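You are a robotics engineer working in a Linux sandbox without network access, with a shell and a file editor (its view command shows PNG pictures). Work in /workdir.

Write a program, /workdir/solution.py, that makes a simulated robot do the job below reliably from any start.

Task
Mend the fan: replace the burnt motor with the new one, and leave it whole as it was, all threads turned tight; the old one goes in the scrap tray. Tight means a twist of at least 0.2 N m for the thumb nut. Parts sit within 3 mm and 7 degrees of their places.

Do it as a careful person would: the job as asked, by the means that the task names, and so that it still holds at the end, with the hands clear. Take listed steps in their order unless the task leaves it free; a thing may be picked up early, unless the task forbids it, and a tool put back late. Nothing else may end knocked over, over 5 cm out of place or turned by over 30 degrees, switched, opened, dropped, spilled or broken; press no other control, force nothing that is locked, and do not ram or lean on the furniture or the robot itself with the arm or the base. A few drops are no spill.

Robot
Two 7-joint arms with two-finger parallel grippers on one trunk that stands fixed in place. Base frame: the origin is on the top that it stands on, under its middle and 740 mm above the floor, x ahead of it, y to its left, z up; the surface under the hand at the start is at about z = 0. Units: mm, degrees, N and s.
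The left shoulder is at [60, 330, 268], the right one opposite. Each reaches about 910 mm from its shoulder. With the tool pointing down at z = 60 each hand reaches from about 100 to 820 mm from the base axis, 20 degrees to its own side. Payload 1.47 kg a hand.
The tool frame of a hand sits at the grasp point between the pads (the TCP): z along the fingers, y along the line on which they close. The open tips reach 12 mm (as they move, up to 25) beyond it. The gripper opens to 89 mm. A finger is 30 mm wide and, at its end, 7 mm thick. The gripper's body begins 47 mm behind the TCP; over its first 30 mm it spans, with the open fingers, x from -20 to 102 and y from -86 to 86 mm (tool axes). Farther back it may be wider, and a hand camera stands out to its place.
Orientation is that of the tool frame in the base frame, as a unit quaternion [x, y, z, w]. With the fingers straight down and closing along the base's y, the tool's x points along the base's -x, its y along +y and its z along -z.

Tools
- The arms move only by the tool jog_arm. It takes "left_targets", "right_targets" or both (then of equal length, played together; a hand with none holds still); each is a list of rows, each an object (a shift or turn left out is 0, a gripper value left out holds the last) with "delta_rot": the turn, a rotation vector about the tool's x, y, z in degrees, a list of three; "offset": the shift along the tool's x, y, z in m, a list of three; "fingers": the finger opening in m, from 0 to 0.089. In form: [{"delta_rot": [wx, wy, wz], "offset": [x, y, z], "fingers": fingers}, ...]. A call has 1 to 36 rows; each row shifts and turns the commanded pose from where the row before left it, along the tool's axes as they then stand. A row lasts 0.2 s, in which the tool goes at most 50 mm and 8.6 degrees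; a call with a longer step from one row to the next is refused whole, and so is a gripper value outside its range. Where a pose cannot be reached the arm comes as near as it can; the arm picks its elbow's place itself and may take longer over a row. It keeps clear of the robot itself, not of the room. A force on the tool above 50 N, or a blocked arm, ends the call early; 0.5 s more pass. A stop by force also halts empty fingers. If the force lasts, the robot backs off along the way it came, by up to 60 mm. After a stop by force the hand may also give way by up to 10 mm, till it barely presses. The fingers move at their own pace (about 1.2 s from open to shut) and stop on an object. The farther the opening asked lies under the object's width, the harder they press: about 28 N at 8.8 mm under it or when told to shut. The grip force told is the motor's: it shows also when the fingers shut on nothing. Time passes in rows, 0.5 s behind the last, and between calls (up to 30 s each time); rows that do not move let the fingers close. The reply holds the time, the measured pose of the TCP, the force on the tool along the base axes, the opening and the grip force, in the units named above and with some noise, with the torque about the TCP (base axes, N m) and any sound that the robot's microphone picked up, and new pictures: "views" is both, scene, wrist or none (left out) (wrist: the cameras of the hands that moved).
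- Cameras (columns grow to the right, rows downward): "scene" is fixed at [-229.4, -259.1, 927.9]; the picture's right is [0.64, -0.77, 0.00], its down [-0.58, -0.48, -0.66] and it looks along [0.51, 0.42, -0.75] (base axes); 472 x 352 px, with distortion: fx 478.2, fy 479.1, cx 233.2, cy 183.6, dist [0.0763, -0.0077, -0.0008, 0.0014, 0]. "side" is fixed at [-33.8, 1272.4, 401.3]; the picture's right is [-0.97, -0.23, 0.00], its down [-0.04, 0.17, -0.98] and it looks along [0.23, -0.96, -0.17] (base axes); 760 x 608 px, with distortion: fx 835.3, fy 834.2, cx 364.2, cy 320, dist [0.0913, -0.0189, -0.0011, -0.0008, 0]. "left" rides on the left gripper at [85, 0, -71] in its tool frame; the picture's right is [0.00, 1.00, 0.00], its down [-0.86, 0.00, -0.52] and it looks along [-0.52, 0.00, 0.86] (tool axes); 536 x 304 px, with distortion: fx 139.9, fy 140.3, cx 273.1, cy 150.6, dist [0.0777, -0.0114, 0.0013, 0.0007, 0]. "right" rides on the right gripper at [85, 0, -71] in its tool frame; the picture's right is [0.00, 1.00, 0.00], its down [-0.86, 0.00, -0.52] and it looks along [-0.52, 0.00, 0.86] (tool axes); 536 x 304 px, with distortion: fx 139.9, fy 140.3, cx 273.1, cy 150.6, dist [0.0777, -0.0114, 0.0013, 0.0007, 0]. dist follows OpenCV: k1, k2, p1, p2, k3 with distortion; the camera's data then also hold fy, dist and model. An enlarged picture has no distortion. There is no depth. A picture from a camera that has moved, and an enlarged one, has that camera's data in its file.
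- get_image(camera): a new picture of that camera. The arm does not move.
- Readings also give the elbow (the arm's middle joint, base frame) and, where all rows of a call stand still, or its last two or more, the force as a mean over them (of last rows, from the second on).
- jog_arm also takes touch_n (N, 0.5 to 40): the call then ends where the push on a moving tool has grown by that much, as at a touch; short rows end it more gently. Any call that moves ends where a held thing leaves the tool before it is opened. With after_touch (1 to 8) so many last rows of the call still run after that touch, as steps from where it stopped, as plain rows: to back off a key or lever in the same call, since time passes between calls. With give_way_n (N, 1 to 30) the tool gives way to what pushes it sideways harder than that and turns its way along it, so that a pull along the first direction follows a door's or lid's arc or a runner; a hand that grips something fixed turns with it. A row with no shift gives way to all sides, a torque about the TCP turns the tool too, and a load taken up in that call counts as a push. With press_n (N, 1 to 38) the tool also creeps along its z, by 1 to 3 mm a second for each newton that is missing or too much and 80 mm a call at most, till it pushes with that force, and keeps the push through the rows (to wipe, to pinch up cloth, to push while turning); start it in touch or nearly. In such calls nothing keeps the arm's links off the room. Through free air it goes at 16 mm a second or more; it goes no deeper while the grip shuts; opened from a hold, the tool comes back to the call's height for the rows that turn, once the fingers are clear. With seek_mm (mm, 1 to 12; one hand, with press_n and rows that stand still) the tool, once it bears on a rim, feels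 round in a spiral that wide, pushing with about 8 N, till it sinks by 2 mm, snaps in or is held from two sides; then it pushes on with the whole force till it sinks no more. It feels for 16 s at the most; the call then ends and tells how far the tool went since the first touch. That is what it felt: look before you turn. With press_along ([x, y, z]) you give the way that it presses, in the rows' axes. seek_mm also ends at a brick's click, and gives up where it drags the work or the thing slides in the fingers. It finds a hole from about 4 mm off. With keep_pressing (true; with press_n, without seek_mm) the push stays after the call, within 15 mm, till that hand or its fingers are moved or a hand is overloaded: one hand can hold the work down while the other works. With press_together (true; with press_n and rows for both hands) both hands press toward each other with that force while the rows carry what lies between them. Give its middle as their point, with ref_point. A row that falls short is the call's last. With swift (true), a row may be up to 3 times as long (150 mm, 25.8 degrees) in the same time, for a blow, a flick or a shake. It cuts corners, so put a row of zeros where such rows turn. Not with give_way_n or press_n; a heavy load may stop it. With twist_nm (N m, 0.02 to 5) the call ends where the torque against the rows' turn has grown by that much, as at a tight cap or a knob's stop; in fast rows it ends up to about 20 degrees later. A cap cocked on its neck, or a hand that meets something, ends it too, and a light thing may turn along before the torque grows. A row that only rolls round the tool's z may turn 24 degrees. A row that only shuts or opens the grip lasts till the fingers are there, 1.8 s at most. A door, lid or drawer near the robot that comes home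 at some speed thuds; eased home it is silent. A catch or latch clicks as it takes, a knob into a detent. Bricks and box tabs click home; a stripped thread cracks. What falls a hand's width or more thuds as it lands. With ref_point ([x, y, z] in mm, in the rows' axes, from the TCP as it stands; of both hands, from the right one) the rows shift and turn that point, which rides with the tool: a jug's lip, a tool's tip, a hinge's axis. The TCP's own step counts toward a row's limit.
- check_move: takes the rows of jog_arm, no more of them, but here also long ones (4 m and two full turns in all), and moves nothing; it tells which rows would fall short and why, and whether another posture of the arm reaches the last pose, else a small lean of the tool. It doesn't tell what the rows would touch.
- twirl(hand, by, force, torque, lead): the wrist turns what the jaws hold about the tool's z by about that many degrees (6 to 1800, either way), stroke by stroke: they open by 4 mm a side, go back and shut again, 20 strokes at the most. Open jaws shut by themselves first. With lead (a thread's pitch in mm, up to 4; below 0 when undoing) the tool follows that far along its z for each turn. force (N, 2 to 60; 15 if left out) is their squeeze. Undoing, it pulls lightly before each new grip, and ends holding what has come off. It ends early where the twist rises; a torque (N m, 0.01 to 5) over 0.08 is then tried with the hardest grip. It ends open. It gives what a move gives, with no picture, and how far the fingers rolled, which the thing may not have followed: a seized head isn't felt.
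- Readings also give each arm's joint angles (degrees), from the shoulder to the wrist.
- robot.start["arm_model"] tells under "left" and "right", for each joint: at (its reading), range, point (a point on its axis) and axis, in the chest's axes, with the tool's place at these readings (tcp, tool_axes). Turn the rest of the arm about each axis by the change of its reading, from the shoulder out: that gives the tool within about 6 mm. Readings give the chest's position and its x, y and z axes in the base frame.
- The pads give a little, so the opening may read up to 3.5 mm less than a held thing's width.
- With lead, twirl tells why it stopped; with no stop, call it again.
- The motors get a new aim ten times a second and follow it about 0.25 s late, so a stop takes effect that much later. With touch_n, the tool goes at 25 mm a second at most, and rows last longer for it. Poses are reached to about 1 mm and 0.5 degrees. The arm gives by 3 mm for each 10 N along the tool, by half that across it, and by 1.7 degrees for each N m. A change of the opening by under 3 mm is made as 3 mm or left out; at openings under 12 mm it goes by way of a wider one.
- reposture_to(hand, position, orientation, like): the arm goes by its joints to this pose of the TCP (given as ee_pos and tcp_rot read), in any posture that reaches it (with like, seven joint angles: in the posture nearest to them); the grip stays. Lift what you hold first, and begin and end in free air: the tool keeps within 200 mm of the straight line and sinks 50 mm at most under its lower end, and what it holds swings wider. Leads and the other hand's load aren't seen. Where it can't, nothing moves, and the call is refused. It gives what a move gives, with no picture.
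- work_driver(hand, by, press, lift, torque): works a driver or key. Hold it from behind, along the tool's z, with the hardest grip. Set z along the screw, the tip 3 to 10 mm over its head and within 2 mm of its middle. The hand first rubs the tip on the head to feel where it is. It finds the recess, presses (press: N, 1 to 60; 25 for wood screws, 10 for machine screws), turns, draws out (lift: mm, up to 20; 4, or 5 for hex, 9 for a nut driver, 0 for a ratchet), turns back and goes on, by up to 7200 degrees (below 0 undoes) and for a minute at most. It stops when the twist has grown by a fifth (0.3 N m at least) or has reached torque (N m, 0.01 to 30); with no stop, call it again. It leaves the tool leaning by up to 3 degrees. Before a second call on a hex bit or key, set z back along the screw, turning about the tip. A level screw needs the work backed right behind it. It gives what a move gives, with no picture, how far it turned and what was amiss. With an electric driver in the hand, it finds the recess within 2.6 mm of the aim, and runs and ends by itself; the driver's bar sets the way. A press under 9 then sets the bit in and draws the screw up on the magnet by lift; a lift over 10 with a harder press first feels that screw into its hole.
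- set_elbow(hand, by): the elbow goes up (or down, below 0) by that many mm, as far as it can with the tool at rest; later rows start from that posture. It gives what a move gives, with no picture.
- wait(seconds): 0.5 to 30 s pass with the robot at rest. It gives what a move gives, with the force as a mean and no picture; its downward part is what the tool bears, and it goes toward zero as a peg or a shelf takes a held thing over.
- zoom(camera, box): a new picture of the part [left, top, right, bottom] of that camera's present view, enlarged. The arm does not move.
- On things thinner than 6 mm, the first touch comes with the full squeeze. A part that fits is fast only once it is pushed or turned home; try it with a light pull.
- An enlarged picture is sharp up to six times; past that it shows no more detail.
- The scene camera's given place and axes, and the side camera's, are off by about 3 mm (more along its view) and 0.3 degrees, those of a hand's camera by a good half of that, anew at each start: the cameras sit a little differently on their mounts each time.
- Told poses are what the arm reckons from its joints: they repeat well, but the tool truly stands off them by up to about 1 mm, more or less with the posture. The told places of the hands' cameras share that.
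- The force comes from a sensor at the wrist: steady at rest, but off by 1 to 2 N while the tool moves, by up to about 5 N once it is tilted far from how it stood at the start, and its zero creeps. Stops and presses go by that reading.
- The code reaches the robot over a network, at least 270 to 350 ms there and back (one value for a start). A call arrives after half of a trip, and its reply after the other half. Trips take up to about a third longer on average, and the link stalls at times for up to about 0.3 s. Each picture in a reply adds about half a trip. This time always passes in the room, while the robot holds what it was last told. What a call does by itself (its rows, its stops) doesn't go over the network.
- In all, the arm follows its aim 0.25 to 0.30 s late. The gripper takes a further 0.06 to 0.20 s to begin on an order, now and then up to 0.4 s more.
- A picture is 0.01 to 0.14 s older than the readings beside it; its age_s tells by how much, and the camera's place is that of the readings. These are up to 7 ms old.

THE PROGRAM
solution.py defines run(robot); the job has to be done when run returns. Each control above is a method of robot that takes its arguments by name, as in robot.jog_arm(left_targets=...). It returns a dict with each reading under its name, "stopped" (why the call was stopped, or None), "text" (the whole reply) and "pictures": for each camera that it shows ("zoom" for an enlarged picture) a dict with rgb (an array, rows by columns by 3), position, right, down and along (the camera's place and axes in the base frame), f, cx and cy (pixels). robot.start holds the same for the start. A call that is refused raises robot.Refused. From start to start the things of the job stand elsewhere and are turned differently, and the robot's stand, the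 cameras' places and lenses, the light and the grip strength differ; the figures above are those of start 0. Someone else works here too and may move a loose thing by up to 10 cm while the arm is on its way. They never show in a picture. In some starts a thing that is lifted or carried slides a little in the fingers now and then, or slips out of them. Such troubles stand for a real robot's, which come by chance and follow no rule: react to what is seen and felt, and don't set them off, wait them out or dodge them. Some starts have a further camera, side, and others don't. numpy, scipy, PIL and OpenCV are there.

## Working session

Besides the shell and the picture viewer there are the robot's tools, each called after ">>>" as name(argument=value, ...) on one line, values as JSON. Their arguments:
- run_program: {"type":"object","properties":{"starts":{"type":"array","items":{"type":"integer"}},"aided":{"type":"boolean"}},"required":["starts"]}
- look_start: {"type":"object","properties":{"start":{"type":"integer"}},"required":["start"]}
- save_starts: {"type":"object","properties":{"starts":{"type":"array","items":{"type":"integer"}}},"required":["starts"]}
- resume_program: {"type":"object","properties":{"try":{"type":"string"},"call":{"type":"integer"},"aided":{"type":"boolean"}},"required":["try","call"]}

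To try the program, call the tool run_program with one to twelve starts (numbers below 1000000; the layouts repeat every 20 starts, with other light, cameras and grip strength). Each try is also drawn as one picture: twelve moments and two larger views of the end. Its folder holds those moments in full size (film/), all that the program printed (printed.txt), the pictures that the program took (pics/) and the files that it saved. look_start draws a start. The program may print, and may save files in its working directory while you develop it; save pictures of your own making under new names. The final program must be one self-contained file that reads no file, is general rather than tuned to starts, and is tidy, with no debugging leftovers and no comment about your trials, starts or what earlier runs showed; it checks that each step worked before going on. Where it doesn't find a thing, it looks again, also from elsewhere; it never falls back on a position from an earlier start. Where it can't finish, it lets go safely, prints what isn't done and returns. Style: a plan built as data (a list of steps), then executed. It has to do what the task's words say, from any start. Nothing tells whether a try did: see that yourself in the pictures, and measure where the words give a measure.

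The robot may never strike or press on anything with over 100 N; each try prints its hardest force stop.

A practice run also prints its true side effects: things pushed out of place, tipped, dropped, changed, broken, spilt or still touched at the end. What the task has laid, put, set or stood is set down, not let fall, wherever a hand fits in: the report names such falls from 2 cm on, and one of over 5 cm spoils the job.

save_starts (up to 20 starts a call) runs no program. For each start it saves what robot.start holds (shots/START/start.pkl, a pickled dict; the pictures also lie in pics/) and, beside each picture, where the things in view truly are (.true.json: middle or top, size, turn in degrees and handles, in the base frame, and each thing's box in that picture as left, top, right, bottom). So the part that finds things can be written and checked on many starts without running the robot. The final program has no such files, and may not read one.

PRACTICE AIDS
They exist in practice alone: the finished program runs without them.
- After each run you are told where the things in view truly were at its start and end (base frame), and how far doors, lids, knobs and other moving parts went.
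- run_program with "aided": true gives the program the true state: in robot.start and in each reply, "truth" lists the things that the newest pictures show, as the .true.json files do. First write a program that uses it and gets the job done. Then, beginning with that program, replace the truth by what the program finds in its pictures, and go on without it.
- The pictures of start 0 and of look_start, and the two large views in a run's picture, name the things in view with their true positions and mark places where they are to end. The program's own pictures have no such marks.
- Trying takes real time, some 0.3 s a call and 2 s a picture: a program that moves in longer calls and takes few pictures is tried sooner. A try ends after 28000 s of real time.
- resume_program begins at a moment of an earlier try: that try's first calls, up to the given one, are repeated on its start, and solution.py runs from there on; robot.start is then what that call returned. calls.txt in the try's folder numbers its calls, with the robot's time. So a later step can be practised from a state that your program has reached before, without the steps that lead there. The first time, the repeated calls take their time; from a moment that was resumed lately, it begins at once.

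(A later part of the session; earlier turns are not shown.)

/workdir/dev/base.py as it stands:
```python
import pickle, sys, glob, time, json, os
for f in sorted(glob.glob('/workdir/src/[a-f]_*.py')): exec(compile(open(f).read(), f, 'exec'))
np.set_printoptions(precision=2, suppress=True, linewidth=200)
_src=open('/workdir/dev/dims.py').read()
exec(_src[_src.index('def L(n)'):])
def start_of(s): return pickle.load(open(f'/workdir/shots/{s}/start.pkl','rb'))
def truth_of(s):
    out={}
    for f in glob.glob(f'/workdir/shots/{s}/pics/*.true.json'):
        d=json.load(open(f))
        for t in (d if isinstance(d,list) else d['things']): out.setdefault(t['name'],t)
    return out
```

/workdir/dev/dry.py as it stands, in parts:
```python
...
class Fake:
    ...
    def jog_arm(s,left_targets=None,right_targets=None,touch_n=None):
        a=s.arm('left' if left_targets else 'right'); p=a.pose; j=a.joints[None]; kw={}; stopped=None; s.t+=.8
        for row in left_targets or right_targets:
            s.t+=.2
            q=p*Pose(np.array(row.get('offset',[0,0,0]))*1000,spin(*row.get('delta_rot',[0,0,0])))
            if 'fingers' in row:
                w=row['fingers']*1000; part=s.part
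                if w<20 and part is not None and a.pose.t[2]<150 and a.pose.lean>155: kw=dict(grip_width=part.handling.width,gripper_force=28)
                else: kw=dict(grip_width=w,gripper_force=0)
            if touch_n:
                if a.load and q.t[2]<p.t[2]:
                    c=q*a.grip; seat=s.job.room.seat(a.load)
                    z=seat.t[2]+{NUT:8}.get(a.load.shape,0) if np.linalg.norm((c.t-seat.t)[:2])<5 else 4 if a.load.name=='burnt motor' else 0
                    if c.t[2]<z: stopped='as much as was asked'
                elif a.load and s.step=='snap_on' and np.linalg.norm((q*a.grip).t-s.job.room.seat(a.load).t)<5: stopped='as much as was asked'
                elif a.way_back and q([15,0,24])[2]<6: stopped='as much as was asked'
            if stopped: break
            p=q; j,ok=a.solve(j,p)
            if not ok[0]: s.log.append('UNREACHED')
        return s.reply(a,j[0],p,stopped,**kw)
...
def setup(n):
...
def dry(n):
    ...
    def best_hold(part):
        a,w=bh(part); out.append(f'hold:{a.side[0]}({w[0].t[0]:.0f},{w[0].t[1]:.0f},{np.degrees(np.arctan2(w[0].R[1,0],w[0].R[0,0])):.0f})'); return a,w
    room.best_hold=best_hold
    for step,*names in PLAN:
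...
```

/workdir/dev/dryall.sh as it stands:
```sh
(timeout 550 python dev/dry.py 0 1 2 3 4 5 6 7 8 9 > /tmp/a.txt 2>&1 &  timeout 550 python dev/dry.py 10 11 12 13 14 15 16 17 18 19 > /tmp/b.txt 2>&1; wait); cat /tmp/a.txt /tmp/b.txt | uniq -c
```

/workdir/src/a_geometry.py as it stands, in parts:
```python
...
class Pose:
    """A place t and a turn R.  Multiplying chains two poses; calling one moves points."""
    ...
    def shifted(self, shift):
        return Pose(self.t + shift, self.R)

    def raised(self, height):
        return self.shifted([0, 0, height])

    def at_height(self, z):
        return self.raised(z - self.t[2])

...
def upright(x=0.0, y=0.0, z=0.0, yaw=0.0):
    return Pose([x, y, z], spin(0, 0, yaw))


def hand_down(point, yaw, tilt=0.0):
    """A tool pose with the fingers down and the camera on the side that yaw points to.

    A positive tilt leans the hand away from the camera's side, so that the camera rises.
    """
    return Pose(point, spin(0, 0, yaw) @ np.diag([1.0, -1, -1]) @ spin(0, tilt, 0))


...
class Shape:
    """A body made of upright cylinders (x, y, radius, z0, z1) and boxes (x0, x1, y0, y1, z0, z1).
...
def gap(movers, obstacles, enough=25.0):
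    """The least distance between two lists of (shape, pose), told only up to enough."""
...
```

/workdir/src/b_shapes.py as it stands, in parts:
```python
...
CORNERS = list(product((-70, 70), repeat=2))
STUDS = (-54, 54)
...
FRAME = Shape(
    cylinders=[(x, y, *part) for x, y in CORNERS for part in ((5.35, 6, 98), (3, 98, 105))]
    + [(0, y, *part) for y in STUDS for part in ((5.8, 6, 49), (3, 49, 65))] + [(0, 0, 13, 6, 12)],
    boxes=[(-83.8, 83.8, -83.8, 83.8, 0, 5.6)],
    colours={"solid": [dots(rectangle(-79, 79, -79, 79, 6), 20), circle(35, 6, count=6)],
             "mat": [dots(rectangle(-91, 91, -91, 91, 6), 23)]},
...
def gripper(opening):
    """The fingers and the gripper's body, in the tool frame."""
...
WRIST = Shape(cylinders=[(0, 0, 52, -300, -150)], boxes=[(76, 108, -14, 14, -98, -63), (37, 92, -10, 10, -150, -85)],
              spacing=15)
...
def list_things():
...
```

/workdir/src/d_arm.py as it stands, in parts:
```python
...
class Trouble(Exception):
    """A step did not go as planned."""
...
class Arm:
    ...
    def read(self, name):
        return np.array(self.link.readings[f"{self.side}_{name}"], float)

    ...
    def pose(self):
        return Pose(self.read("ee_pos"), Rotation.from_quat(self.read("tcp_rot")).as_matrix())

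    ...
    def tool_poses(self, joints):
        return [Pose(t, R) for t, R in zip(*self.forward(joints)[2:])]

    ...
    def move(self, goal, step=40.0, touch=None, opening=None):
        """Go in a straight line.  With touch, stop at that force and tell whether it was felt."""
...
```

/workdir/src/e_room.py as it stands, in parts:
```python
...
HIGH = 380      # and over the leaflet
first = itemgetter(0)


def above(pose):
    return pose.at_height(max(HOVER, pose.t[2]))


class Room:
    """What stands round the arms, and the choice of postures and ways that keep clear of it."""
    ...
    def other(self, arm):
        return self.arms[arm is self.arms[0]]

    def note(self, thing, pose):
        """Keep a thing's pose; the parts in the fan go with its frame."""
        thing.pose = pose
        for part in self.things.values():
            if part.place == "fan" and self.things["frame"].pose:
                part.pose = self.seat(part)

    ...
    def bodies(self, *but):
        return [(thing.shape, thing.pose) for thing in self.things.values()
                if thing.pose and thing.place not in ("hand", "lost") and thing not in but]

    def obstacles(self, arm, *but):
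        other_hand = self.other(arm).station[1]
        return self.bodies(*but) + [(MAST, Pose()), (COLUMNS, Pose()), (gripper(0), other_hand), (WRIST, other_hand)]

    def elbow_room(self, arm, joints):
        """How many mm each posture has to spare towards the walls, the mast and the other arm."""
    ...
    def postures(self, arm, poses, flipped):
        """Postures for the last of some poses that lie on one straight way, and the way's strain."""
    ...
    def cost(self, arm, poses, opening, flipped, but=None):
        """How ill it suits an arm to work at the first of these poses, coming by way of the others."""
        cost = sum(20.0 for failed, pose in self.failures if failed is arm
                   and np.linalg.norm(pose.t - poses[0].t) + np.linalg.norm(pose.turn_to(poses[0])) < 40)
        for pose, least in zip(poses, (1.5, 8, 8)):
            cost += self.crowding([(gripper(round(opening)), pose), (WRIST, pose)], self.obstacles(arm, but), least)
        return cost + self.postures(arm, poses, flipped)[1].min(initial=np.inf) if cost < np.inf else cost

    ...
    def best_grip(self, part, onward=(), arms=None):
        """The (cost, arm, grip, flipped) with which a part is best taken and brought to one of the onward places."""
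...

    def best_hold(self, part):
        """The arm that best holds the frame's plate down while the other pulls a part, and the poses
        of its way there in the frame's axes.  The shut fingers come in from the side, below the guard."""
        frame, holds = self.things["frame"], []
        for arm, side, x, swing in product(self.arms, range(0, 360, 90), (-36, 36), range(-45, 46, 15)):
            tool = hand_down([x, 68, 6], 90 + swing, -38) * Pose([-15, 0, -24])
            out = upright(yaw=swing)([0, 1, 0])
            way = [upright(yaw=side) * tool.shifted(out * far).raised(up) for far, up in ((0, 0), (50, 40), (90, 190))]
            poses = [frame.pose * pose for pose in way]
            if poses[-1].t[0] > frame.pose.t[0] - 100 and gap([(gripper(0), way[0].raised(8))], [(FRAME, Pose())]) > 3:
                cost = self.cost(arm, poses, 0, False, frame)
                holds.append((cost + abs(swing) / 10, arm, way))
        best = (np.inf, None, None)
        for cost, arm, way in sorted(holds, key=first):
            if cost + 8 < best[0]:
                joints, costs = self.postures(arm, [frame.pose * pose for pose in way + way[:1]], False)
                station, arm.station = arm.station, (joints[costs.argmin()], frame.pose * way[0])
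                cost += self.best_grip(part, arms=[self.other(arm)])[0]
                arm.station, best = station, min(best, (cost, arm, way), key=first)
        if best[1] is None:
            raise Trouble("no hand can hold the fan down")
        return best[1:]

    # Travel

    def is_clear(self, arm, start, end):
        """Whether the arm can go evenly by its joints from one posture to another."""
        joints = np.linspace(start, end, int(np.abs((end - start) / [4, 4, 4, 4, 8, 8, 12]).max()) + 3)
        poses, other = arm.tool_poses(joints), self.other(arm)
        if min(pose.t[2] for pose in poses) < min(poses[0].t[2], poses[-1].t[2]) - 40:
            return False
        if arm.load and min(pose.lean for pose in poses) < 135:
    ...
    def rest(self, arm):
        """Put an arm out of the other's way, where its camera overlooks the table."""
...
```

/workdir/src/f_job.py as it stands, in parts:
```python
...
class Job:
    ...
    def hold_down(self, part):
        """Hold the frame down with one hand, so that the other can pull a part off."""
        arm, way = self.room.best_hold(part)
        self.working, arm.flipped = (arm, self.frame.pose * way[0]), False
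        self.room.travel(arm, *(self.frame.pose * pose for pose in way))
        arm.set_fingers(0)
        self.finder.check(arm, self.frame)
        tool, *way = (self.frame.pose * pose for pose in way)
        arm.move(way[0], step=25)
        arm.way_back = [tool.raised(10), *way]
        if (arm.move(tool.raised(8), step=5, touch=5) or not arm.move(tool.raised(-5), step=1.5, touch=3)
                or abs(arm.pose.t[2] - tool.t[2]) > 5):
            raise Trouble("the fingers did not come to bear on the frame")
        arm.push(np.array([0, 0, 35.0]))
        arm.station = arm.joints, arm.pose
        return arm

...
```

```bash
cd /workdir; cat > dev/t9.py <<'EOF'
exec(open('/workdir/dev/dry.py').read().split("if __name__")[0])
for n in (1,17,14,3):
    poses,yf=setup(n); robot=Fake(n); job=Job(robot); robot.job=job; robot.part=None; room=job.room
    for arm in job.arms: arm.move(arm.aim.at_height(HIGH))
    room.low[1]=min(room.low[1],yf-640); room.high=np.maximum(room.high,[625,yf+655])
    for k in poses: room.note(job.things[k],poses[k])
    for arm in job.arms: room.rest(arm)
    frame=job.frame; part=job.things['guard']; print('layout',n,yf)
    for arm, side, x, swing in product(job.arms, range(0, 360, 90), (-36, 36), range(-45, 46, 15)):
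        if side!=(0 if arm.outward>0 else 180): continue
        tool = hand_down([x, 68, 6], 90 + swing, -38) * Pose([-15, 0, -24])
        out = upright(yaw=swing)([0, 1, 0])
        way = [upright(yaw=side) * tool.shifted(out * far).raised(up) for far, up in ((0, 0), (50, 40), (90, 190))]
        P=[frame.pose*p for p in way]
        g=gap([(gripper(0), way[0].raised(8))], [(FRAME, Pose())])
        if g<3: continue
        cr=[round(gap([(gripper(0),p),(WRIST,p)],room.obstacles(arm,frame)),1) for p in P]
        cs=[round(room.postures(arm,[p],False)[1].min(initial=np.inf),1) for p in P]
        J,c=room.postures(arm,P+P[:1],False); w=None
        if len(c) and np.isfinite(c.min()):
            st,arm.station=arm.station,(J[c.argmin()],P[0]); w=round(room.best_grip(part,arms=[room.other(arm)])[0],1); arm.station=st
        print(' ',arm.side,side,x,swing,round(g,1),np.array(cr),np.array(cs),w, J[len(J)//2].round() if len(J) else '')
EOF
python dev/t9.py
```

```text
layout 1 160
  left 0 -36 -30 6.7 [ 0.   4.4 25. ] [inf 6.4 0. ] None [ -2. -34.  -0. 187.  39.  56.  28.]
  left 0 -36 -15 8.1 [ 0.   6.9 14.8] [inf inf 0.4] None [-14. -56.   3. 195.  39.  66.  38.]
  left 0 -36 0 5.4 [0. 0. 0.] [inf inf 0.7] None 
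  left 0 36 0 5.4 [ 0.  0. 25.] [inf 7.5 0.3] None [  1. -29.  -3. 185.  60.  43.  36.]
  left 0 36 15 8.1 [ 0.  0. 25.] [inf inf 0.8] None [ -5. -93.  20. 207.  62.  72.  77.]
  left 0 36 30 6.6 [0. 0. 0.] [inf inf 1.7] None 
  right 180 -36 -30 6.6 [ 0.  23.2 25. ] [2.6 inf 2.5] None [  27.   17.   39.  141. -140.   17.  -41.]
  right 180 -36 -15 8.1 [ 1. 25. 25.] [2.8 inf 3.4] None [ 262.  -22. -199.  157.  -20.  -38.  192.]
  right 180 -36 0 5.4 [ 6.3 25.  25. ] [1.5 3.9 1. ] None [ 26.  20.  42. 137. 146.   7.   7.]
  right 180 36 0 5.4 [ 6.3 17.  25. ] [5.  3.8 2.9] None [125.  14. -43. 145. 141.  19.  39.]
  right 180 36 15 8.1 [ 1.2 25.  25. ] [1.6 1.9 1. ] None [ 207.  -17. -131.  142.  130.    9.   18.]
  right 180 36 30 6.7 [ 0.  23.2 25. ] [0.2 0.1 0.4] 6.3 [ 10.  25.  64. 144.  91.   7.  38.]
layout 17 10
  left 0 -36 -30 6.7 [ 0.  10.3 25. ] [3.8 6.3 0.6] 2.8 [ 65. -13. -11. 173.  87.  32.  33.]
  left 0 -36 -15 8.1 [ 1.   2.7 25. ] [6.1 inf 2.7] None [ 36. -19.  29. 177. 111.  34.  36.]
  left 0 -36 0 5.4 [6.3 0.  2.8] [ 7. inf inf] None [  91. -104.   28.  219.   48.   34.  151.]
  left 0 36 0 5.4 [ 0.  0. 25.] [3.1 inf 3. ] None [-12. -27.  69. 173. 115.  47.  44.]
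  left 0 36 15 8.1 [ 1.2  0.2 25. ] [4.3 inf inf] None [  97. -111.   44.  224.   49.   40.  168.]
  left 0 36 30 6.6 [0. 0. 0.] [6.8 inf inf] None [  5. -21.  70. 170. 158.  21.  43.]
  right 180 -36 -30 6.6 [0.  0.  7.9] [7.5 inf inf] None [ -1. -19.  76. 166. 161.  19.  40.]
  right 180 -36 -15 8.1 [ 1.   8.7 25. ] [3.6 inf inf] None [ -7. -44.  87. 173. 135.  46.  67.]
  right 180 -36 0 5.4 [ 6.3 25.  25. ] [2.3 inf 3.3] None [ -8. -18.  66. 169. 118.  37.  40.]
  right 180 36 0 5.4 [ 6.3  0.  18.2] [5.1 inf inf] None [  95. -116.   31.  221.   42.   43.  157.]
  right 180 36 15 8.1 [ 1.2 25.  25. ] [3.9 inf 3. ] None [ 14. -22.  55. 175. 114.  41.  40.]
  right 180 36 30 6.7 [ 0.  23.2 25. ] [2.5 4.9 0.6] 2.7 [ 50.  -9.   9. 170.  92.  34.  32.]
layout 14 -140
  left 0 -36 -30 6.7 [ 0.  23.2 25. ] [0.2 0.  0.4] 5.3 [140.  23. -70. 150. 103.  47.  43.]
  left 0 -36 -15 8.1 [ 1. 25. 25.] [1.7 1.5 1.2] None [ 199.  -16. -124.  145.  131.   10.   16.]
  left 0 -36 0 5.4 [ 6.3 17.  25. ] [5.4 3.2 2.9] None [141.  15. -58. 150. 139.  22.  41.]
  left 0 36 0 5.4 [ 6.3 25.  25. ] [1.6 2.4 1.3] None [ 200.  -17. -134.  141.  143.    8.    9.]
  left 0 36 15 8.1 [ 1.2 25.  25. ] [3.2 6.1 3. ] None [116.  15. -42. 144. 149.  16.  36.]
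  left 0 36 30 6.6 [ 0.  23.2 25. ] [3.2 4.8 inf] None [  11.   18.   52.  146. -141.   20.  -44.]
  right 180 -36 -30 6.6 [0. 0. 0.] [inf inf  2.] None [ 51. -42. -24. 189. 126.   4.  23.]
  right 180 -36 -15 8.1 [ 1.  20.1 20.1] [inf inf 0.9] None [ 16. -80.  25. 206.  76.  54.  81.]
  right 180 -36 0 5.4 [ 6.3 25.  25. ] [inf inf 0.8] None [ 12. -29.  -6. 186.  66.  39.  38.]
  right 180 36 0 5.4 [0. 0. 0.] [inf inf 0.9] None 
  right 180 36 15 8.1 [ 1.2 13.  13.2] [inf inf 0.7] None [ -12. -106.    7.  206.   40.   99.   59.]
  right 180 36 30 6.7 [ 0.  23.2 25. ] [inf 9.1 0.1] None [  8. -34.  -1. 187.  44.  53.  31.]
layout 3 -40
  left 0 -36 -30 6.7 [ 0.  12.8 25. ] [1.1 3.3 0.6] 2.6 [ 34.  -6.  28. 165.  96.  34.  33.]
  left 0 -36 -15 8.1 [ 1.  17.2 25. ] [2.2 inf 2.2] None [126. -11. -59. 165. 123.  17.  20.]
  left 0 -36 0 5.4 [ 6.3 10.4 25. ] [3.6 inf inf] None [  7. -42.  86. 173. 134.  46.  65.]
  left 0 36 0 5.4 [ 0.  0. 25.] [1.8 5.  2.7] 2.6 [114.  -4. -56. 161. 126.  20.  25.]
  left 0 36 15 8.1 [ 0.   5.3 25. ] [3.4 8.4 inf] None [ -4.  -7.  70. 162. 147.  21.  28.]
  left 0 36 30 6.6 [ 0. 14. 25.] [8.8 inf inf] None [ 107.   -3.  -46.  160. -172.   16.   -8.]
  right 180 -36 -30 6.6 [0. 0. 0.] [ 8. inf inf] None [  9. -34.  76. 178. 150.  28.  64.]
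  right 180 -36 -15 8.1 [ 1.   0.  10.4] [6.1 inf inf] None [  71. -111.   28.  219.   47.   42.  147.]
  right 180 -36 0 5.4 [ 6.3 25.  25. ] [4.8 inf 2.4] None [  7. -20.  41. 176. 109.  38.  37.]
  right 180 36 0 5.4 [0. 0. 0.] [inf inf 5.7] None [ 77. -89.  15. 213.  53.  25. 129.]
  right 180 36 15 8.1 [ 1.2 25.  25. ] [inf inf 2.1] None [  68. -111.   32.  216.   66.   61.  112.]
  right 180 36 30 6.7 [ 0.  23.2 25. ] [inf inf 0.6] None [ 57. -18. -10. 178.  79.  34.  34.]
```

```bash
cd /workdir; python - <<'EOF'
p='src/e_room.py'; s=open(p).read()
a=s.index('        for arm, side, x, swing in product'); b=s.index('        best = (np.inf, None, None)\n')
s=s[:a]+'''        for side, x, swing, tilt in product(range(0, 360, 90), (-30, 0, 30), (-30, -15, 0, 15, 30), (-20, -29, -38)):
            tool = hand_down([x, 71, 6], 90 + swing, tilt) * Pose([-15, 0, -24])
            out = upright(yaw=swing)([0, 1, 0])
            way = [upright(yaw=side) * tool.shifted(out * far).raised(up) for far, up in ((0, 0), (35, 30), (60, 190))]
            poses = [frame.pose * pose for pose in way]
            if poses[-1].t[0] > frame.pose.t[0] - 100 and gap([(gripper(0), way[0].raised(8))], [(FRAME, Pose())]) > 4:
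                holds += [(self.cost(arm, poses, 0, False, frame) + abs(swing) / 15, arm, way) for arm in self.arms]
'''+s[b:]
s=s.replace("if cost + 8 < best[0]:\n                joints","if cost + 5 < best[0]:\n                joints")
open(p,'w').write(s)
p='dev/dry.py'; s=open(p).read()
s=s.replace("w[0].R[0,0])):.0f})')","w[0].R[0,0])):.0f},{180-w[0].lean:.0f})')")
open(p,'w').write(s)
EOF
bash dev/dryall.sh
```

```text
      1 0 yf=110 motor=[317. 295.] sim=1174 cpu=9 hold:r(74,-29,30,38) guar:l(320,490) whee:r(230,-80) burn:r firs:r(320,100) seco:r(320,10) brid:r(410,-140) grom:r(320,160) burn:r(240,-250) new:r grom:r brid:r firs:r seco:r whee:r guar:l []
      6 Beginning a step again: no hand can hold the fan down
      1 1 yf=160 motor=[193. 294.] sim=29 cpu=4 FAIL take_off ['guard'] no hand can hold the fan down []
      6 Beginning a step again: no hand can hold the fan down
      1 2 yf=10 motor=[ 31. 150.] sim=29 cpu=4 FAIL take_off ['guard'] no hand can hold the fan down []
      6 Beginning a step again: no hand can hold the fan down
      1 3 yf=-40 motor=[230.  91.] sim=29 cpu=4 FAIL take_off ['guard'] no hand can hold the fan down []
      1 4 yf=110 motor=[351. 250.] sim=1168 cpu=10 hold:r(74,-29,15,38) guar:l(350,430) whee:r(230,-80) burn:r firs:r(320,100) seco:r(320,10) brid:r(410,-260) grom:r(350,-50) burn:r(240,-250) new:r grom:r brid:r firs:r seco:r whee:r guar:l []
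      6 Beginning a step again: no hand can hold the fan down
      1 5 yf=160 motor=[181. 423.] sim=29 cpu=4 FAIL take_off ['guard'] no hand can hold the fan down []
      1 6 yf=-40 motor=[162. 147.] sim=1208 cpu=10 hold:l(74,29,-15,38) guar:r(470,-440) whee:r(320,-200) burn:r firs:l(320,-50) seco:l(320,10) brid:l(320,220) grom:l(260,100) burn:r(240,-400) new:r grom:r brid:r firs:l seco:l whee:l guar:r []
      6 Beginning a step again: no hand can hold the fan down
      1 7 yf=60 motor=[270. 228.] sim=29 cpu=4 FAIL take_off ['guard'] no hand can hold the fan down []
      6 Beginning a step again: no hand can hold the fan down
      1 8 yf=10 motor=[221. 222.] sim=26 cpu=4 FAIL take_off ['guard'] no hand can hold the fan down []
      1 9 yf=60 motor=[314.  80.] sim=1205 cpu=10 hold:r(70,-30,15,29) guar:l(320,460) whee:l(320,-110) burn:l firs:l(170,-80) seco:r(170,190) brid:r(440,-230) grom:r(350,10) burn:l(240,-300) new:l grom:l brid:r firs:l seco:r whee:r guar:l []
      6 Beginning a step again: no hand can hold the fan down
      1 10 yf=60 motor=[265. 364.] sim=30 cpu=4 FAIL take_off ['guard'] no hand can hold the fan down []
      6 Beginning a step again: no hand can hold the fan down
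      1 11 yf=60 motor=[196. 291.] sim=29 cpu=4 FAIL take_off ['guard'] no hand can hold the fan down []
      6 Beginning a step again: no hand can hold the fan down
      1 12 yf=60 motor=[324. 298.] sim=29 cpu=4 FAIL take_off ['guard'] no hand can hold the fan down []
      6 Beginning a step again: no hand can hold the fan down
      1 13 yf=60 motor=[220. 370.] sim=29 cpu=4 FAIL take_off ['guard'] no hand can hold the fan down []
      6 Beginning a step again: no hand can hold the fan down
      1 14 yf=-140 motor=[ 67. 151.] sim=29 cpu=4 FAIL take_off ['guard'] no hand can hold the fan down []
      1 15 yf=60 motor=[232. 200.] sim=1216 cpu=10 hold:r(74,-29,30,38) guar:l(410,310) whee:l(140,-140) burn:l firs:l(320,70) seco:r(230,-80) brid:r(410,-380) grom:r(320,-20) burn:l(240,-300) new:l grom:r brid:r firs:r seco:r whee:l guar:l []
      1 16 yf=110 motor=[286. 280.] sim=1168 cpu=9 hold:r(74,29,-15,38) guar:l(320,460) whee:r(230,-80) burn:r firs:r(320,100) seco:r(320,10) brid:r(410,-200) grom:r(350,-50) burn:r(240,-250) new:r grom:r brid:r firs:r seco:r whee:r guar:l []
      6 Beginning a step again: no hand can hold the fan down
      1 17 yf=10 motor=[206. 237.] sim=26 cpu=4 FAIL take_off ['guard'] no hand can hold the fan down []
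      6 Beginning a step again: no hand can hold the fan down
      1 18 yf=10 motor=[ 50. 224.] sim=26 cpu=4 FAIL take_off ['guard'] no hand can hold the fan down []
      6 Beginning a step again: no hand can hold the fan down
      1 19 yf=-40 motor=[130. 155.] sim=29 cpu=4 FAIL take_off ['guard'] no hand can hold the fan down []
```

```bash
cd /workdir; cat > dev/t10.py <<'EOF'
exec(open('/workdir/dev/base.py').read())
T=list_things(); parts=[(t.shape,t.seat) for t in T.values() if t.place=='fan']
posts=Shape(cylinders=[(x, y, 5.35, 6, 105) for x, y in CORNERS]+[(0,y,5.8,6,65) for y in STUDS])
for fam in ('camera out','camera in'):
  for tilt in (25,30,35,40) if fam=='camera out' else (35,45,55):
    for swing in (-45,-30,-15,0,15,30,45):
        best=[]
        for x in range(-52,53,4):
            for y in (64,68,72,76):
                tool=hand_down([x,y,6],90+swing,-tilt)*Pose([-15,0,-24]) if fam=='camera out' else hand_down([x,y,6],270+swing,tilt)*Pose([15,0,-24])
                g=gap([(gripper(0),tool),(WRIST,tool)],parts+[(posts,Pose())],12)
                if g>4.5: best.append((y,-round(g,1),x))
        print(fam,tilt,swing,sorted(best)[:3])
EOF
python dev/t10.py
```

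```text
camera out 25 -45 []
camera out 25 -30 []
camera out 25 -15 []
camera out 25 0 []
camera out 25 15 []
camera out 25 30 []
camera out 25 45 []
camera out 30 -45 []
camera out 30 -30 []
camera out 30 -15 []
camera out 30 0 []
camera out 30 15 []
camera out 30 30 []
camera out 30 45 []
camera out 35 -45 []
camera out 35 -30 []
camera out 35 -15 [(76, np.float64(-6.3), -40), (76, np.float64(-6.1), -36), (76, np.float64(-5.4), -44)]
camera out 35 0 [(72, np.float64(-5.8), -36), (72, np.float64(-5.5), 36), (76, np.float64(-6.9), -36)]
camera out 35 15 [(72, np.float64(-4.6), 44), (76, np.float64(-6.1), 36), (76, np.float64(-6.1), 40)]
camera out 35 30 []
camera out 35 45 []
camera out 40 -45 []
camera out 40 -30 []
camera out 40 -15 [(72, np.float64(-6.3), -44), (72, np.float64(-5.8), -40), (72, np.float64(-5.8), -36)]
camera out 40 0 [(68, np.float64(-6.0), -36), (68, np.float64(-6.0), 36), (72, np.float64(-6.5), -36)]
camera out 40 15 [(72, np.float64(-6.3), 44), (72, np.float64(-5.8), 36), (72, np.float64(-5.7), 40)]
camera out 40 30 []
camera out 40 45 []
camera in 35 -45 []
camera in 35 -30 []
camera in 35 -15 [(76, np.float64(-4.6), -36)]
camera in 35 0 []
camera in 35 15 [(76, np.float64(-4.6), 36)]
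camera in 35 30 []
camera in 35 45 []
camera in 45 -45 []
camera in 45 -30 [(76, np.float64(-6.8), -36), (76, np.float64(-5.8), -32), (76, np.float64(-5.5), -40)]
camera in 45 -15 [(68, np.float64(-6.0), -44), (68, np.float64(-5.6), -36), (68, np.float64(-5.5), -40)]
camera in 45 0 [(68, np.float64(-6.3), 36), (68, np.float64(-6.1), -36), (68, np.float64(-5.7), -40)]
camera in 45 15 [(68, np.float64(-6.3), 44), (68, np.float64(-5.6), 40), (68, np.float64(-5.5), 36)]
camera in 45 30 [(76, np.float64(-6.7), 36), (76, np.float64(-6.1), 40), (76, np.float64(-5.9), 32)]
camera in 45 45 []
camera in 55 -45 [(76, np.float64(-5.7), -28)]
camera in 55 -30 [(68, np.float64(-5.1), -36), (72, np.float64(-7.8), -36), (72, np.float64(-7.5), -40)]
camera in 55 -15 [(64, np.float64(-9.1), -40), (64, np.float64(-8.3), -44), (64, np.float64(-5.6), -36)]
camera in 55 0 [(64, np.float64(-8.6), -40), (64, np.float64(-8.6), 40), (64, np.float64(-6.6), -44)]
camera in 55 15 [(64, np.float64(-9.1), 40), (64, np.float64(-8.3), 44), (64, np.float64(-5.6), 36)]
camera in 55 30 [(68, np.float64(-5.1), 36), (72, np.float64(-8.1), 36), (72, np.float64(-6.9), 40)]
camera in 55 45 [(76, np.float64(-5.6), 28), (76, np.float64(-4.8), 24)]
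```

```bash
cd /workdir; python - <<'EOF'
p='src/e_room.py'; s=open(p).read()
a=s.index('    def best_hold'); b=s.index('    # Travel')
s=s[:a]+'''    def best_hold(self, part):
        """The arm that best holds the frame's plate down while the other pulls a part, the poses of its
        way there in the frame's axes, and whether its wrist is flipped."""
        frame, holds = self.things["frame"], []
        for (x, y, swing, tilt), mirror, side in product(HOLDS, (-1, 1), range(0, 360, 90)):
            out = upright(yaw=mirror * swing)([0, 1, 0])
            tool = hand_down([mirror * x, y, 6], mirror * swing - 90 * np.sign(tilt), tilt)
            tool = tool * Pose([15 * np.sign(tilt), 0, -24])
            way = [upright(yaw=side) * tool.shifted(out * far).raised(up) for far, up in ((0, 0), (42, 36), (48, 170))]
            poses = [frame.pose * pose for pose in way]
            if poses[-1].t[0] > frame.pose.t[0] - 100:
                holds += [(self.cost(arm, poses, 0, flipped, frame) + 2 * (tilt > 0) + 4 * flipped, arm, way, flipped)
                          for arm, flipped in product(self.arms, (False, True))]
        best = (np.inf,)
        for cost, arm, way, flipped in sorted(holds, key=first):
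            if cost + 3 < best[0]:
                joints, costs = self.postures(arm, [frame.pose * pose for pose in way + way[:1]], flipped)
                station, arm.station = arm.station, (joints[costs.argmin()], frame.pose * way[0])
                cost += self.best_grip(part, arms=[self.other(arm)])[0]
                arm.station, best = station, min(best, (cost, arm, way, flipped), key=first)
        if best[0] == np.inf:
            raise Trouble("no hand can hold the fan down")
        return best[1:]

'''+s[b:]
s=s.replace('''first = itemgetter(0)
''','''first = itemgetter(0)

# Ways for shut fingers to bear on the frame's plate from the side, below the guard: the place (x, y) on the
# plate, the hand's swing away from straight out, and its tilt.
HOLDS = [(36, 68, 0, -38), (40, 73, 15, -38), (38, 68, 0, 47), (40, 66, 15, 55), (36, 72, 30, 55)]
''')
open(p,'w').write(s)
p='src/f_job.py'; s=open(p).read()
s=s.replace("arm, way = self.room.best_hold(part)","arm, way, flipped = self.room.best_hold(part)").replace("self.working, arm.flipped = (arm, self.frame.pose * way[0]), False","self.working, arm.flipped = (arm, self.frame.pose * way[0]), flipped")
open(p,'w').write(s)
p='dev/dry.py'; s=open(p).read()
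s=s.replace("a,w=bh(part); out.append(f'hold:{a.side[0]}(","a,w,fl=bh(part); out.append(f'hold:{a.side[0]}{\"F\"*fl}(").replace("; return a,w\n","; return a,w,fl\n")
s=s.replace("elif a.way_back and q([15,0,24])[2]<6:","elif a.way_back and min(q([15,0,24])[2],q([-15,0,24])[2])<6:")
open(p,'w').write(s)
EOF
bash dev/dryall.sh
```

```text
      1 Beginning a step again: the left arm has no clear way
      1 Beginning a step again: the right arm has no clear way
      1 Beginning a step again: the left arm has no clear way
      1 Beginning a step again: the right arm has no clear way
      1 0 yf=110 motor=[317. 295.] sim=1171 cpu=27 hold:lF(-30,82,-120,55) hold:rF(-30,-82,120,55) hold:lF(38,75,-90,47) hold:rF(38,-75,90,47) hold:r(36,-71,-90,38) guar:l(320,490) whee:r(230,-80) burn:r firs:r(320,100) seco:r(320,10) brid:r(410,-140) grom:r(320,160) burn:r(240,-250) new:r grom:r brid:r firs:r seco:r whee:r guar:l []
      1 1 yf=160 motor=[193. 294.] sim=1274 cpu=13 hold:r(-30,-82,120,55) guar:l(320,490) whee:r(170,-20) burn:r firs:r(380,-170) seco:r(440,-170) brid:r(410,-290) grom:r(500,-200) burn:r(240,-200) new:r grom:r brid:r firs:r seco:r whee:r guar:l []
      6 Beginning a step again: the right arm has no clear way
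      1 2 yf=10 motor=[ 31. 150.] sim=74 cpu=10 hold:rF(-30,-82,120,55) FAIL take_off ['guard'] the right arm has no clear way []
      6 Beginning a step again: the right arm has no clear way
      1 3 yf=-40 motor=[230.  91.] sim=68 cpu=9 hold:rF(-30,-82,120,55) FAIL take_off ['guard'] the right arm has no clear way []
      1 4 yf=110 motor=[351. 250.] sim=1168 cpu=12 hold:r(76,39,-15,38) guar:l(350,430) whee:r(230,-80) burn:r firs:r(320,100) seco:r(320,10) brid:r(410,-260) grom:r(350,-50) burn:r(240,-250) new:r grom:r brid:r firs:r seco:r whee:r guar:l []
      6 Beginning a step again: the bridge cannot be brought to its place
      1 5 yf=160 motor=[181. 423.] sim=542 cpu=16 hold:r(-30,-82,120,55) guar:l(380,400) whee:r(170,-20) burn:r firs:r(380,-230) seco:r(440,-260) FAIL take_off ['bridge'] the bridge cannot be brought to its place []
      1 6 yf=-40 motor=[162. 147.] sim=1184 cpu=11 hold:r(71,-36,-0,38) guar:l(350,280) whee:l(200,-230) burn:l firs:l(320,-50) seco:l(320,10) brid:l(500,400) grom:l(260,100) burn:r(240,-400) new:r grom:r brid:l firs:l seco:l whee:l guar:l []
      6 Beginning a step again: the right arm has no clear way
      1 7 yf=60 motor=[270. 228.] sim=68 cpu=9 hold:rF(-30,-82,120,55) FAIL take_off ['guard'] the right arm has no clear way []
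      6 Beginning a step again: the right arm has no clear way
      1 8 yf=10 motor=[221. 222.] sim=68 cpu=10 hold:rF(-30,-82,120,55) FAIL take_off ['guard'] the right arm has no clear way []
      6 Beginning a step again: the right arm has no clear way
      1 9 yf=60 motor=[314.  80.] sim=65 cpu=8 hold:rF(-30,-82,120,55) FAIL take_off ['guard'] the right arm has no clear way []
      6 Beginning a step again: the right arm has no clear way
      1 10 yf=60 motor=[265. 364.] sim=69 cpu=9 hold:rF(-30,-82,120,55) FAIL take_off ['guard'] the right arm has no clear way []
      6 Beginning a step again: the right arm has no clear way
      1 11 yf=60 motor=[196. 291.] sim=71 cpu=9 hold:rF(-30,-82,120,55) FAIL take_off ['guard'] the right arm has no clear way []
      6 Beginning a step again: the right arm has no clear way
      1 12 yf=60 motor=[324. 298.] sim=68 cpu=9 hold:rF(-30,-82,120,55) FAIL take_off ['guard'] the right arm has no clear way []
      6 Beginning a step again: the right arm has no clear way
      1 13 yf=60 motor=[220. 370.] sim=68 cpu=9 hold:rF(-30,-82,120,55) FAIL take_off ['guard'] the right arm has no clear way []
      1 14 yf=-140 motor=[ 67. 151.] sim=1212 cpu=13 hold:l(-30,82,-120,55) guar:r(230,190) whee:l(440,220) burn:l firs:l(170,10) seco:l(230,10) brid:l(350,370) grom:l(290,-20) burn:r(240,-500) new:r grom:l brid:l firs:l seco:l whee:l guar:r []
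      6 Beginning a step again: the right arm has no clear way
      1 15 yf=60 motor=[232. 200.] sim=68 cpu=9 hold:rF(-30,-82,120,55) FAIL take_off ['guard'] the right arm has no clear way []
      1 16 yf=110 motor=[286. 280.] sim=1168 cpu=12 hold:r(76,-39,15,38) guar:l(320,460) whee:r(230,-80) burn:r firs:r(320,100) seco:r(320,10) brid:r(410,-200) grom:r(350,-50) burn:r(240,-250) new:r grom:r brid:r firs:r seco:r whee:r guar:l []
      6 Beginning a step again: the right arm has no clear way
      1 17 yf=10 motor=[206. 237.] sim=65 cpu=10 hold:rF(-30,-82,120,55) FAIL take_off ['guard'] the right arm has no clear way []
      6 Beginning a step again: the right arm has no clear way
      1 18 yf=10 motor=[ 50. 224.] sim=65 cpu=11 hold:rF(-30,-82,120,55) FAIL take_off ['guard'] the right arm has no clear way []
      6 Beginning a step again: the right arm has no clear way
      1 19 yf=-40 motor=[130. 155.] sim=77 cpu=9 hold:rF(-30,-82,120,55) FAIL take_off ['guard'] the right arm has no clear way []
```

```bash
cd /workdir; cat > dev/t9.py <<'EOF'
exec(open('/workdir/dev/dry.py').read().split("if __name__")[0])
ic=Room.is_clear
def is_clear(self,arm,start,end):
    r=ic(self,arm,start,end)
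    if not r and CNT[0]<8:
        CNT[0]+=1
        J=np.linspace(start,end,14); P=arm.tool_poses(J); o=self.other(arm)
        print(arm.side,start.round(),end.round()); print('   z',np.array([p.t[2] for p in P]).round(),'\n   room',self.elbow_room(arm,J).round(),'\n   gap',np.array([gap(arm.bodies(p),self.obstacles(arm)+o.bodies(o.pose)) for p in P]).round())
    return r
CNT=[0]; Room.is_clear=is_clear; V=2
dry(int(sys.argv[1]))
EOF
python dev/t9.py 7 | head -70
```

```text
     swing left [427. 375. 380.] [ 12. -21. -15. 112.  -5.  88.  10.]
     swing right [ 427. -375.  380.] [ -7. -20.   0. 112.   0.  88.   4.]
   survey ['leaflet', 'frame', 'tray', 'new motor'] [] 0.0
     swing left [180.  60. 230.] [ 66. -35.   0. 148.  -0.  67.  66.]
     swing left [180.  60. 230.] [  66.  -35.    0.  148.   -0.   67. -114.]
     swing left [389. 252. 308.] [ 13. -28.   0. 130.  -0.  78. -47.]
     swing left [346. 565. 380.] [-39. -20.   0. 112.  -0.  88.  19.]
     swing right [ 394. -114.  306.] [ 33. -16.   0. 121.   0.  75.  39.]
     swing right [180.  60. 230.] [ 73. -12.   0. 129.   0.  63.  73.]
     swing right [180.  60. 230.] [  73.  -12.    0.  129.    0.   63. -107.]
   calibrate ['frame'] [] 0.6
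     swing right [382.  85. 230.] [ 49.  -6.  -4. 141. -59.  -1. -39.]
     swing right [174. -63. 202.] [  25.    0.   -9.  153. -118.  -65.   29.]
     swing left [392. 251. 294.] [ 13. -27.   0. 132.  -0.  75. -17.]
     swing left [180.  60. 205.] [ 66. -34.   0. 151.  -0.  63. -54.]
right [  26.    0.   -9.  153. -118.  -65.   29.] [  4. -21. -15. 112.  -5.  88.  15.]
   z [202. 193. 200. 219. 247. 278. 307. 330. 346. 354. 358. 361. 367. 380.] 
   room [132. 130. 127.  71.  -4. -59. -90. -99. -88. -61. -25.  -7.   2.  25.] 
   gap [25.  6. 25. 25.  0.  0. 25. 25. 25. 25. 25. 25. 25. 25.]
right [  28.  -15.   -7.  141. -125.  -76.   56.] [  4. -21. -15. 112.  -5.  88.  15.]
   z [320. 332. 356. 387. 418. 445. 462. 468. 461. 444. 422. 401. 385. 380.] 
   room [ 108.  107.  106.   89.   12.  -48.  -87. -103.  -97.  -73.  -37.   -6.    1.   25.] 
   gap [20. 25. 25. 25. 25. 25. 25. 25. 25. 25. 25. 25. 25. 25.]
right [  26.    0.   -9.  153. -118.  -65.   29.] [  4. -21. -15. 112.  -5.  88.  15.]
   z [202. 193. 200. 219. 247. 278. 307. 330. 346. 354. 358. 361. 367. 380.] 
   room [132. 130. 127.  71.  -4. -59. -90. -99. -88. -61. -25.  -7.   2.  25.] 
   gap [25.  6. 25. 25.  0.  0. 25. 25. 25. 25. 25. 25. 25. 25.]
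right [  28.  -15.   -7.  141. -125.  -76.   56.] [  4. -21. -15. 112.  -5.  88.  15.]
   z [320. 332. 356. 387. 418. 445. 462. 468. 461. 444. 422. 401. 385. 380.] 
   room [ 108.  107.  106.   89.   12.  -48.  -87. -103.  -97.  -73.  -37.   -6.    1.   25.] 
   gap [20. 25. 25. 25. 25. 25. 25. 25. 25. 25. 25. 25. 25. 25.]
right [  26.    0.   -9.  153. -118.  -65.   29.] [ -7. -20.   0. 112.   0.  88.   4.]
   z [202. 194. 201. 220. 247. 277. 305. 328. 343. 352. 356. 359. 366. 380.] 
   room [132. 130. 128.  73.  -1. -56. -88. -98. -89. -65. -31.   7.  47.  80.] 
   gap [25.  5. 25. 25.  0.  0. 25. 25. 25. 25. 25. 25. 25. 25.]
right [  28.  -15.   -7.  141. -125.  -76.   56.] [ -7. -20.   0. 112.   0.  88.   4.]
   z [320. 332. 356. 386. 418. 444. 461. 466. 460. 443. 421. 400. 385. 380.] 
   room [ 108.  108.  109.   93.   16.  -44.  -83. -101.  -97.  -76.  -43.   -2.   43.   80.] 
   gap [20. 25. 25. 25. 25. 25. 25. 25. 25. 25. 25. 25. 25. 25.]
right [  26.    0.   -9.  153. -118.  -65.   29.] [-16. -20.   0. 112.   0.  88.   9.]
   z [202. 194. 201. 220. 247. 277. 305. 328. 343. 352. 356. 359. 366. 380.] 
   room [132. 130. 128.  64. -11. -65. -94. -99. -85. -56. -18. -18.  -4.  25.] 
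   gap [25.  7. 25. 25.  0.  3. 25. 25. 25. 25. 25. 25. 25. 25.]
right [  28.  -15.   -7.  141. -125.  -76.   56.] [-16. -20.   0. 112.   0.  88.   9.]
   z [320. 332. 356. 386. 418. 444. 461. 466. 460. 443. 421. 400. 385. 380.] 
   room [ 108.  109.  110.   82.    4.  -56.  -92. -105.  -95.  -69.  -31.  -16.   -4.   25.] 
   gap [20. 25. 25. 25. 25. 25. 25. 25. 25. 25. 25. 25. 25. 25.]
Beginning a step again: the right arm has no clear way
Beginning a step again: the right arm has no clear way
Beginning a step again: the right arm has no clear way
Beginning a step again: the right arm has no clear way
Beginning a step again: the right arm has no clear way
Beginning a step again: the right arm has no clear way
7 yf=60 motor=[270. 228.] sim=68 cpu=11 hold:rF(-30,-82,120,55) FAIL take_off ['guard'] the right arm has no clear way []
```

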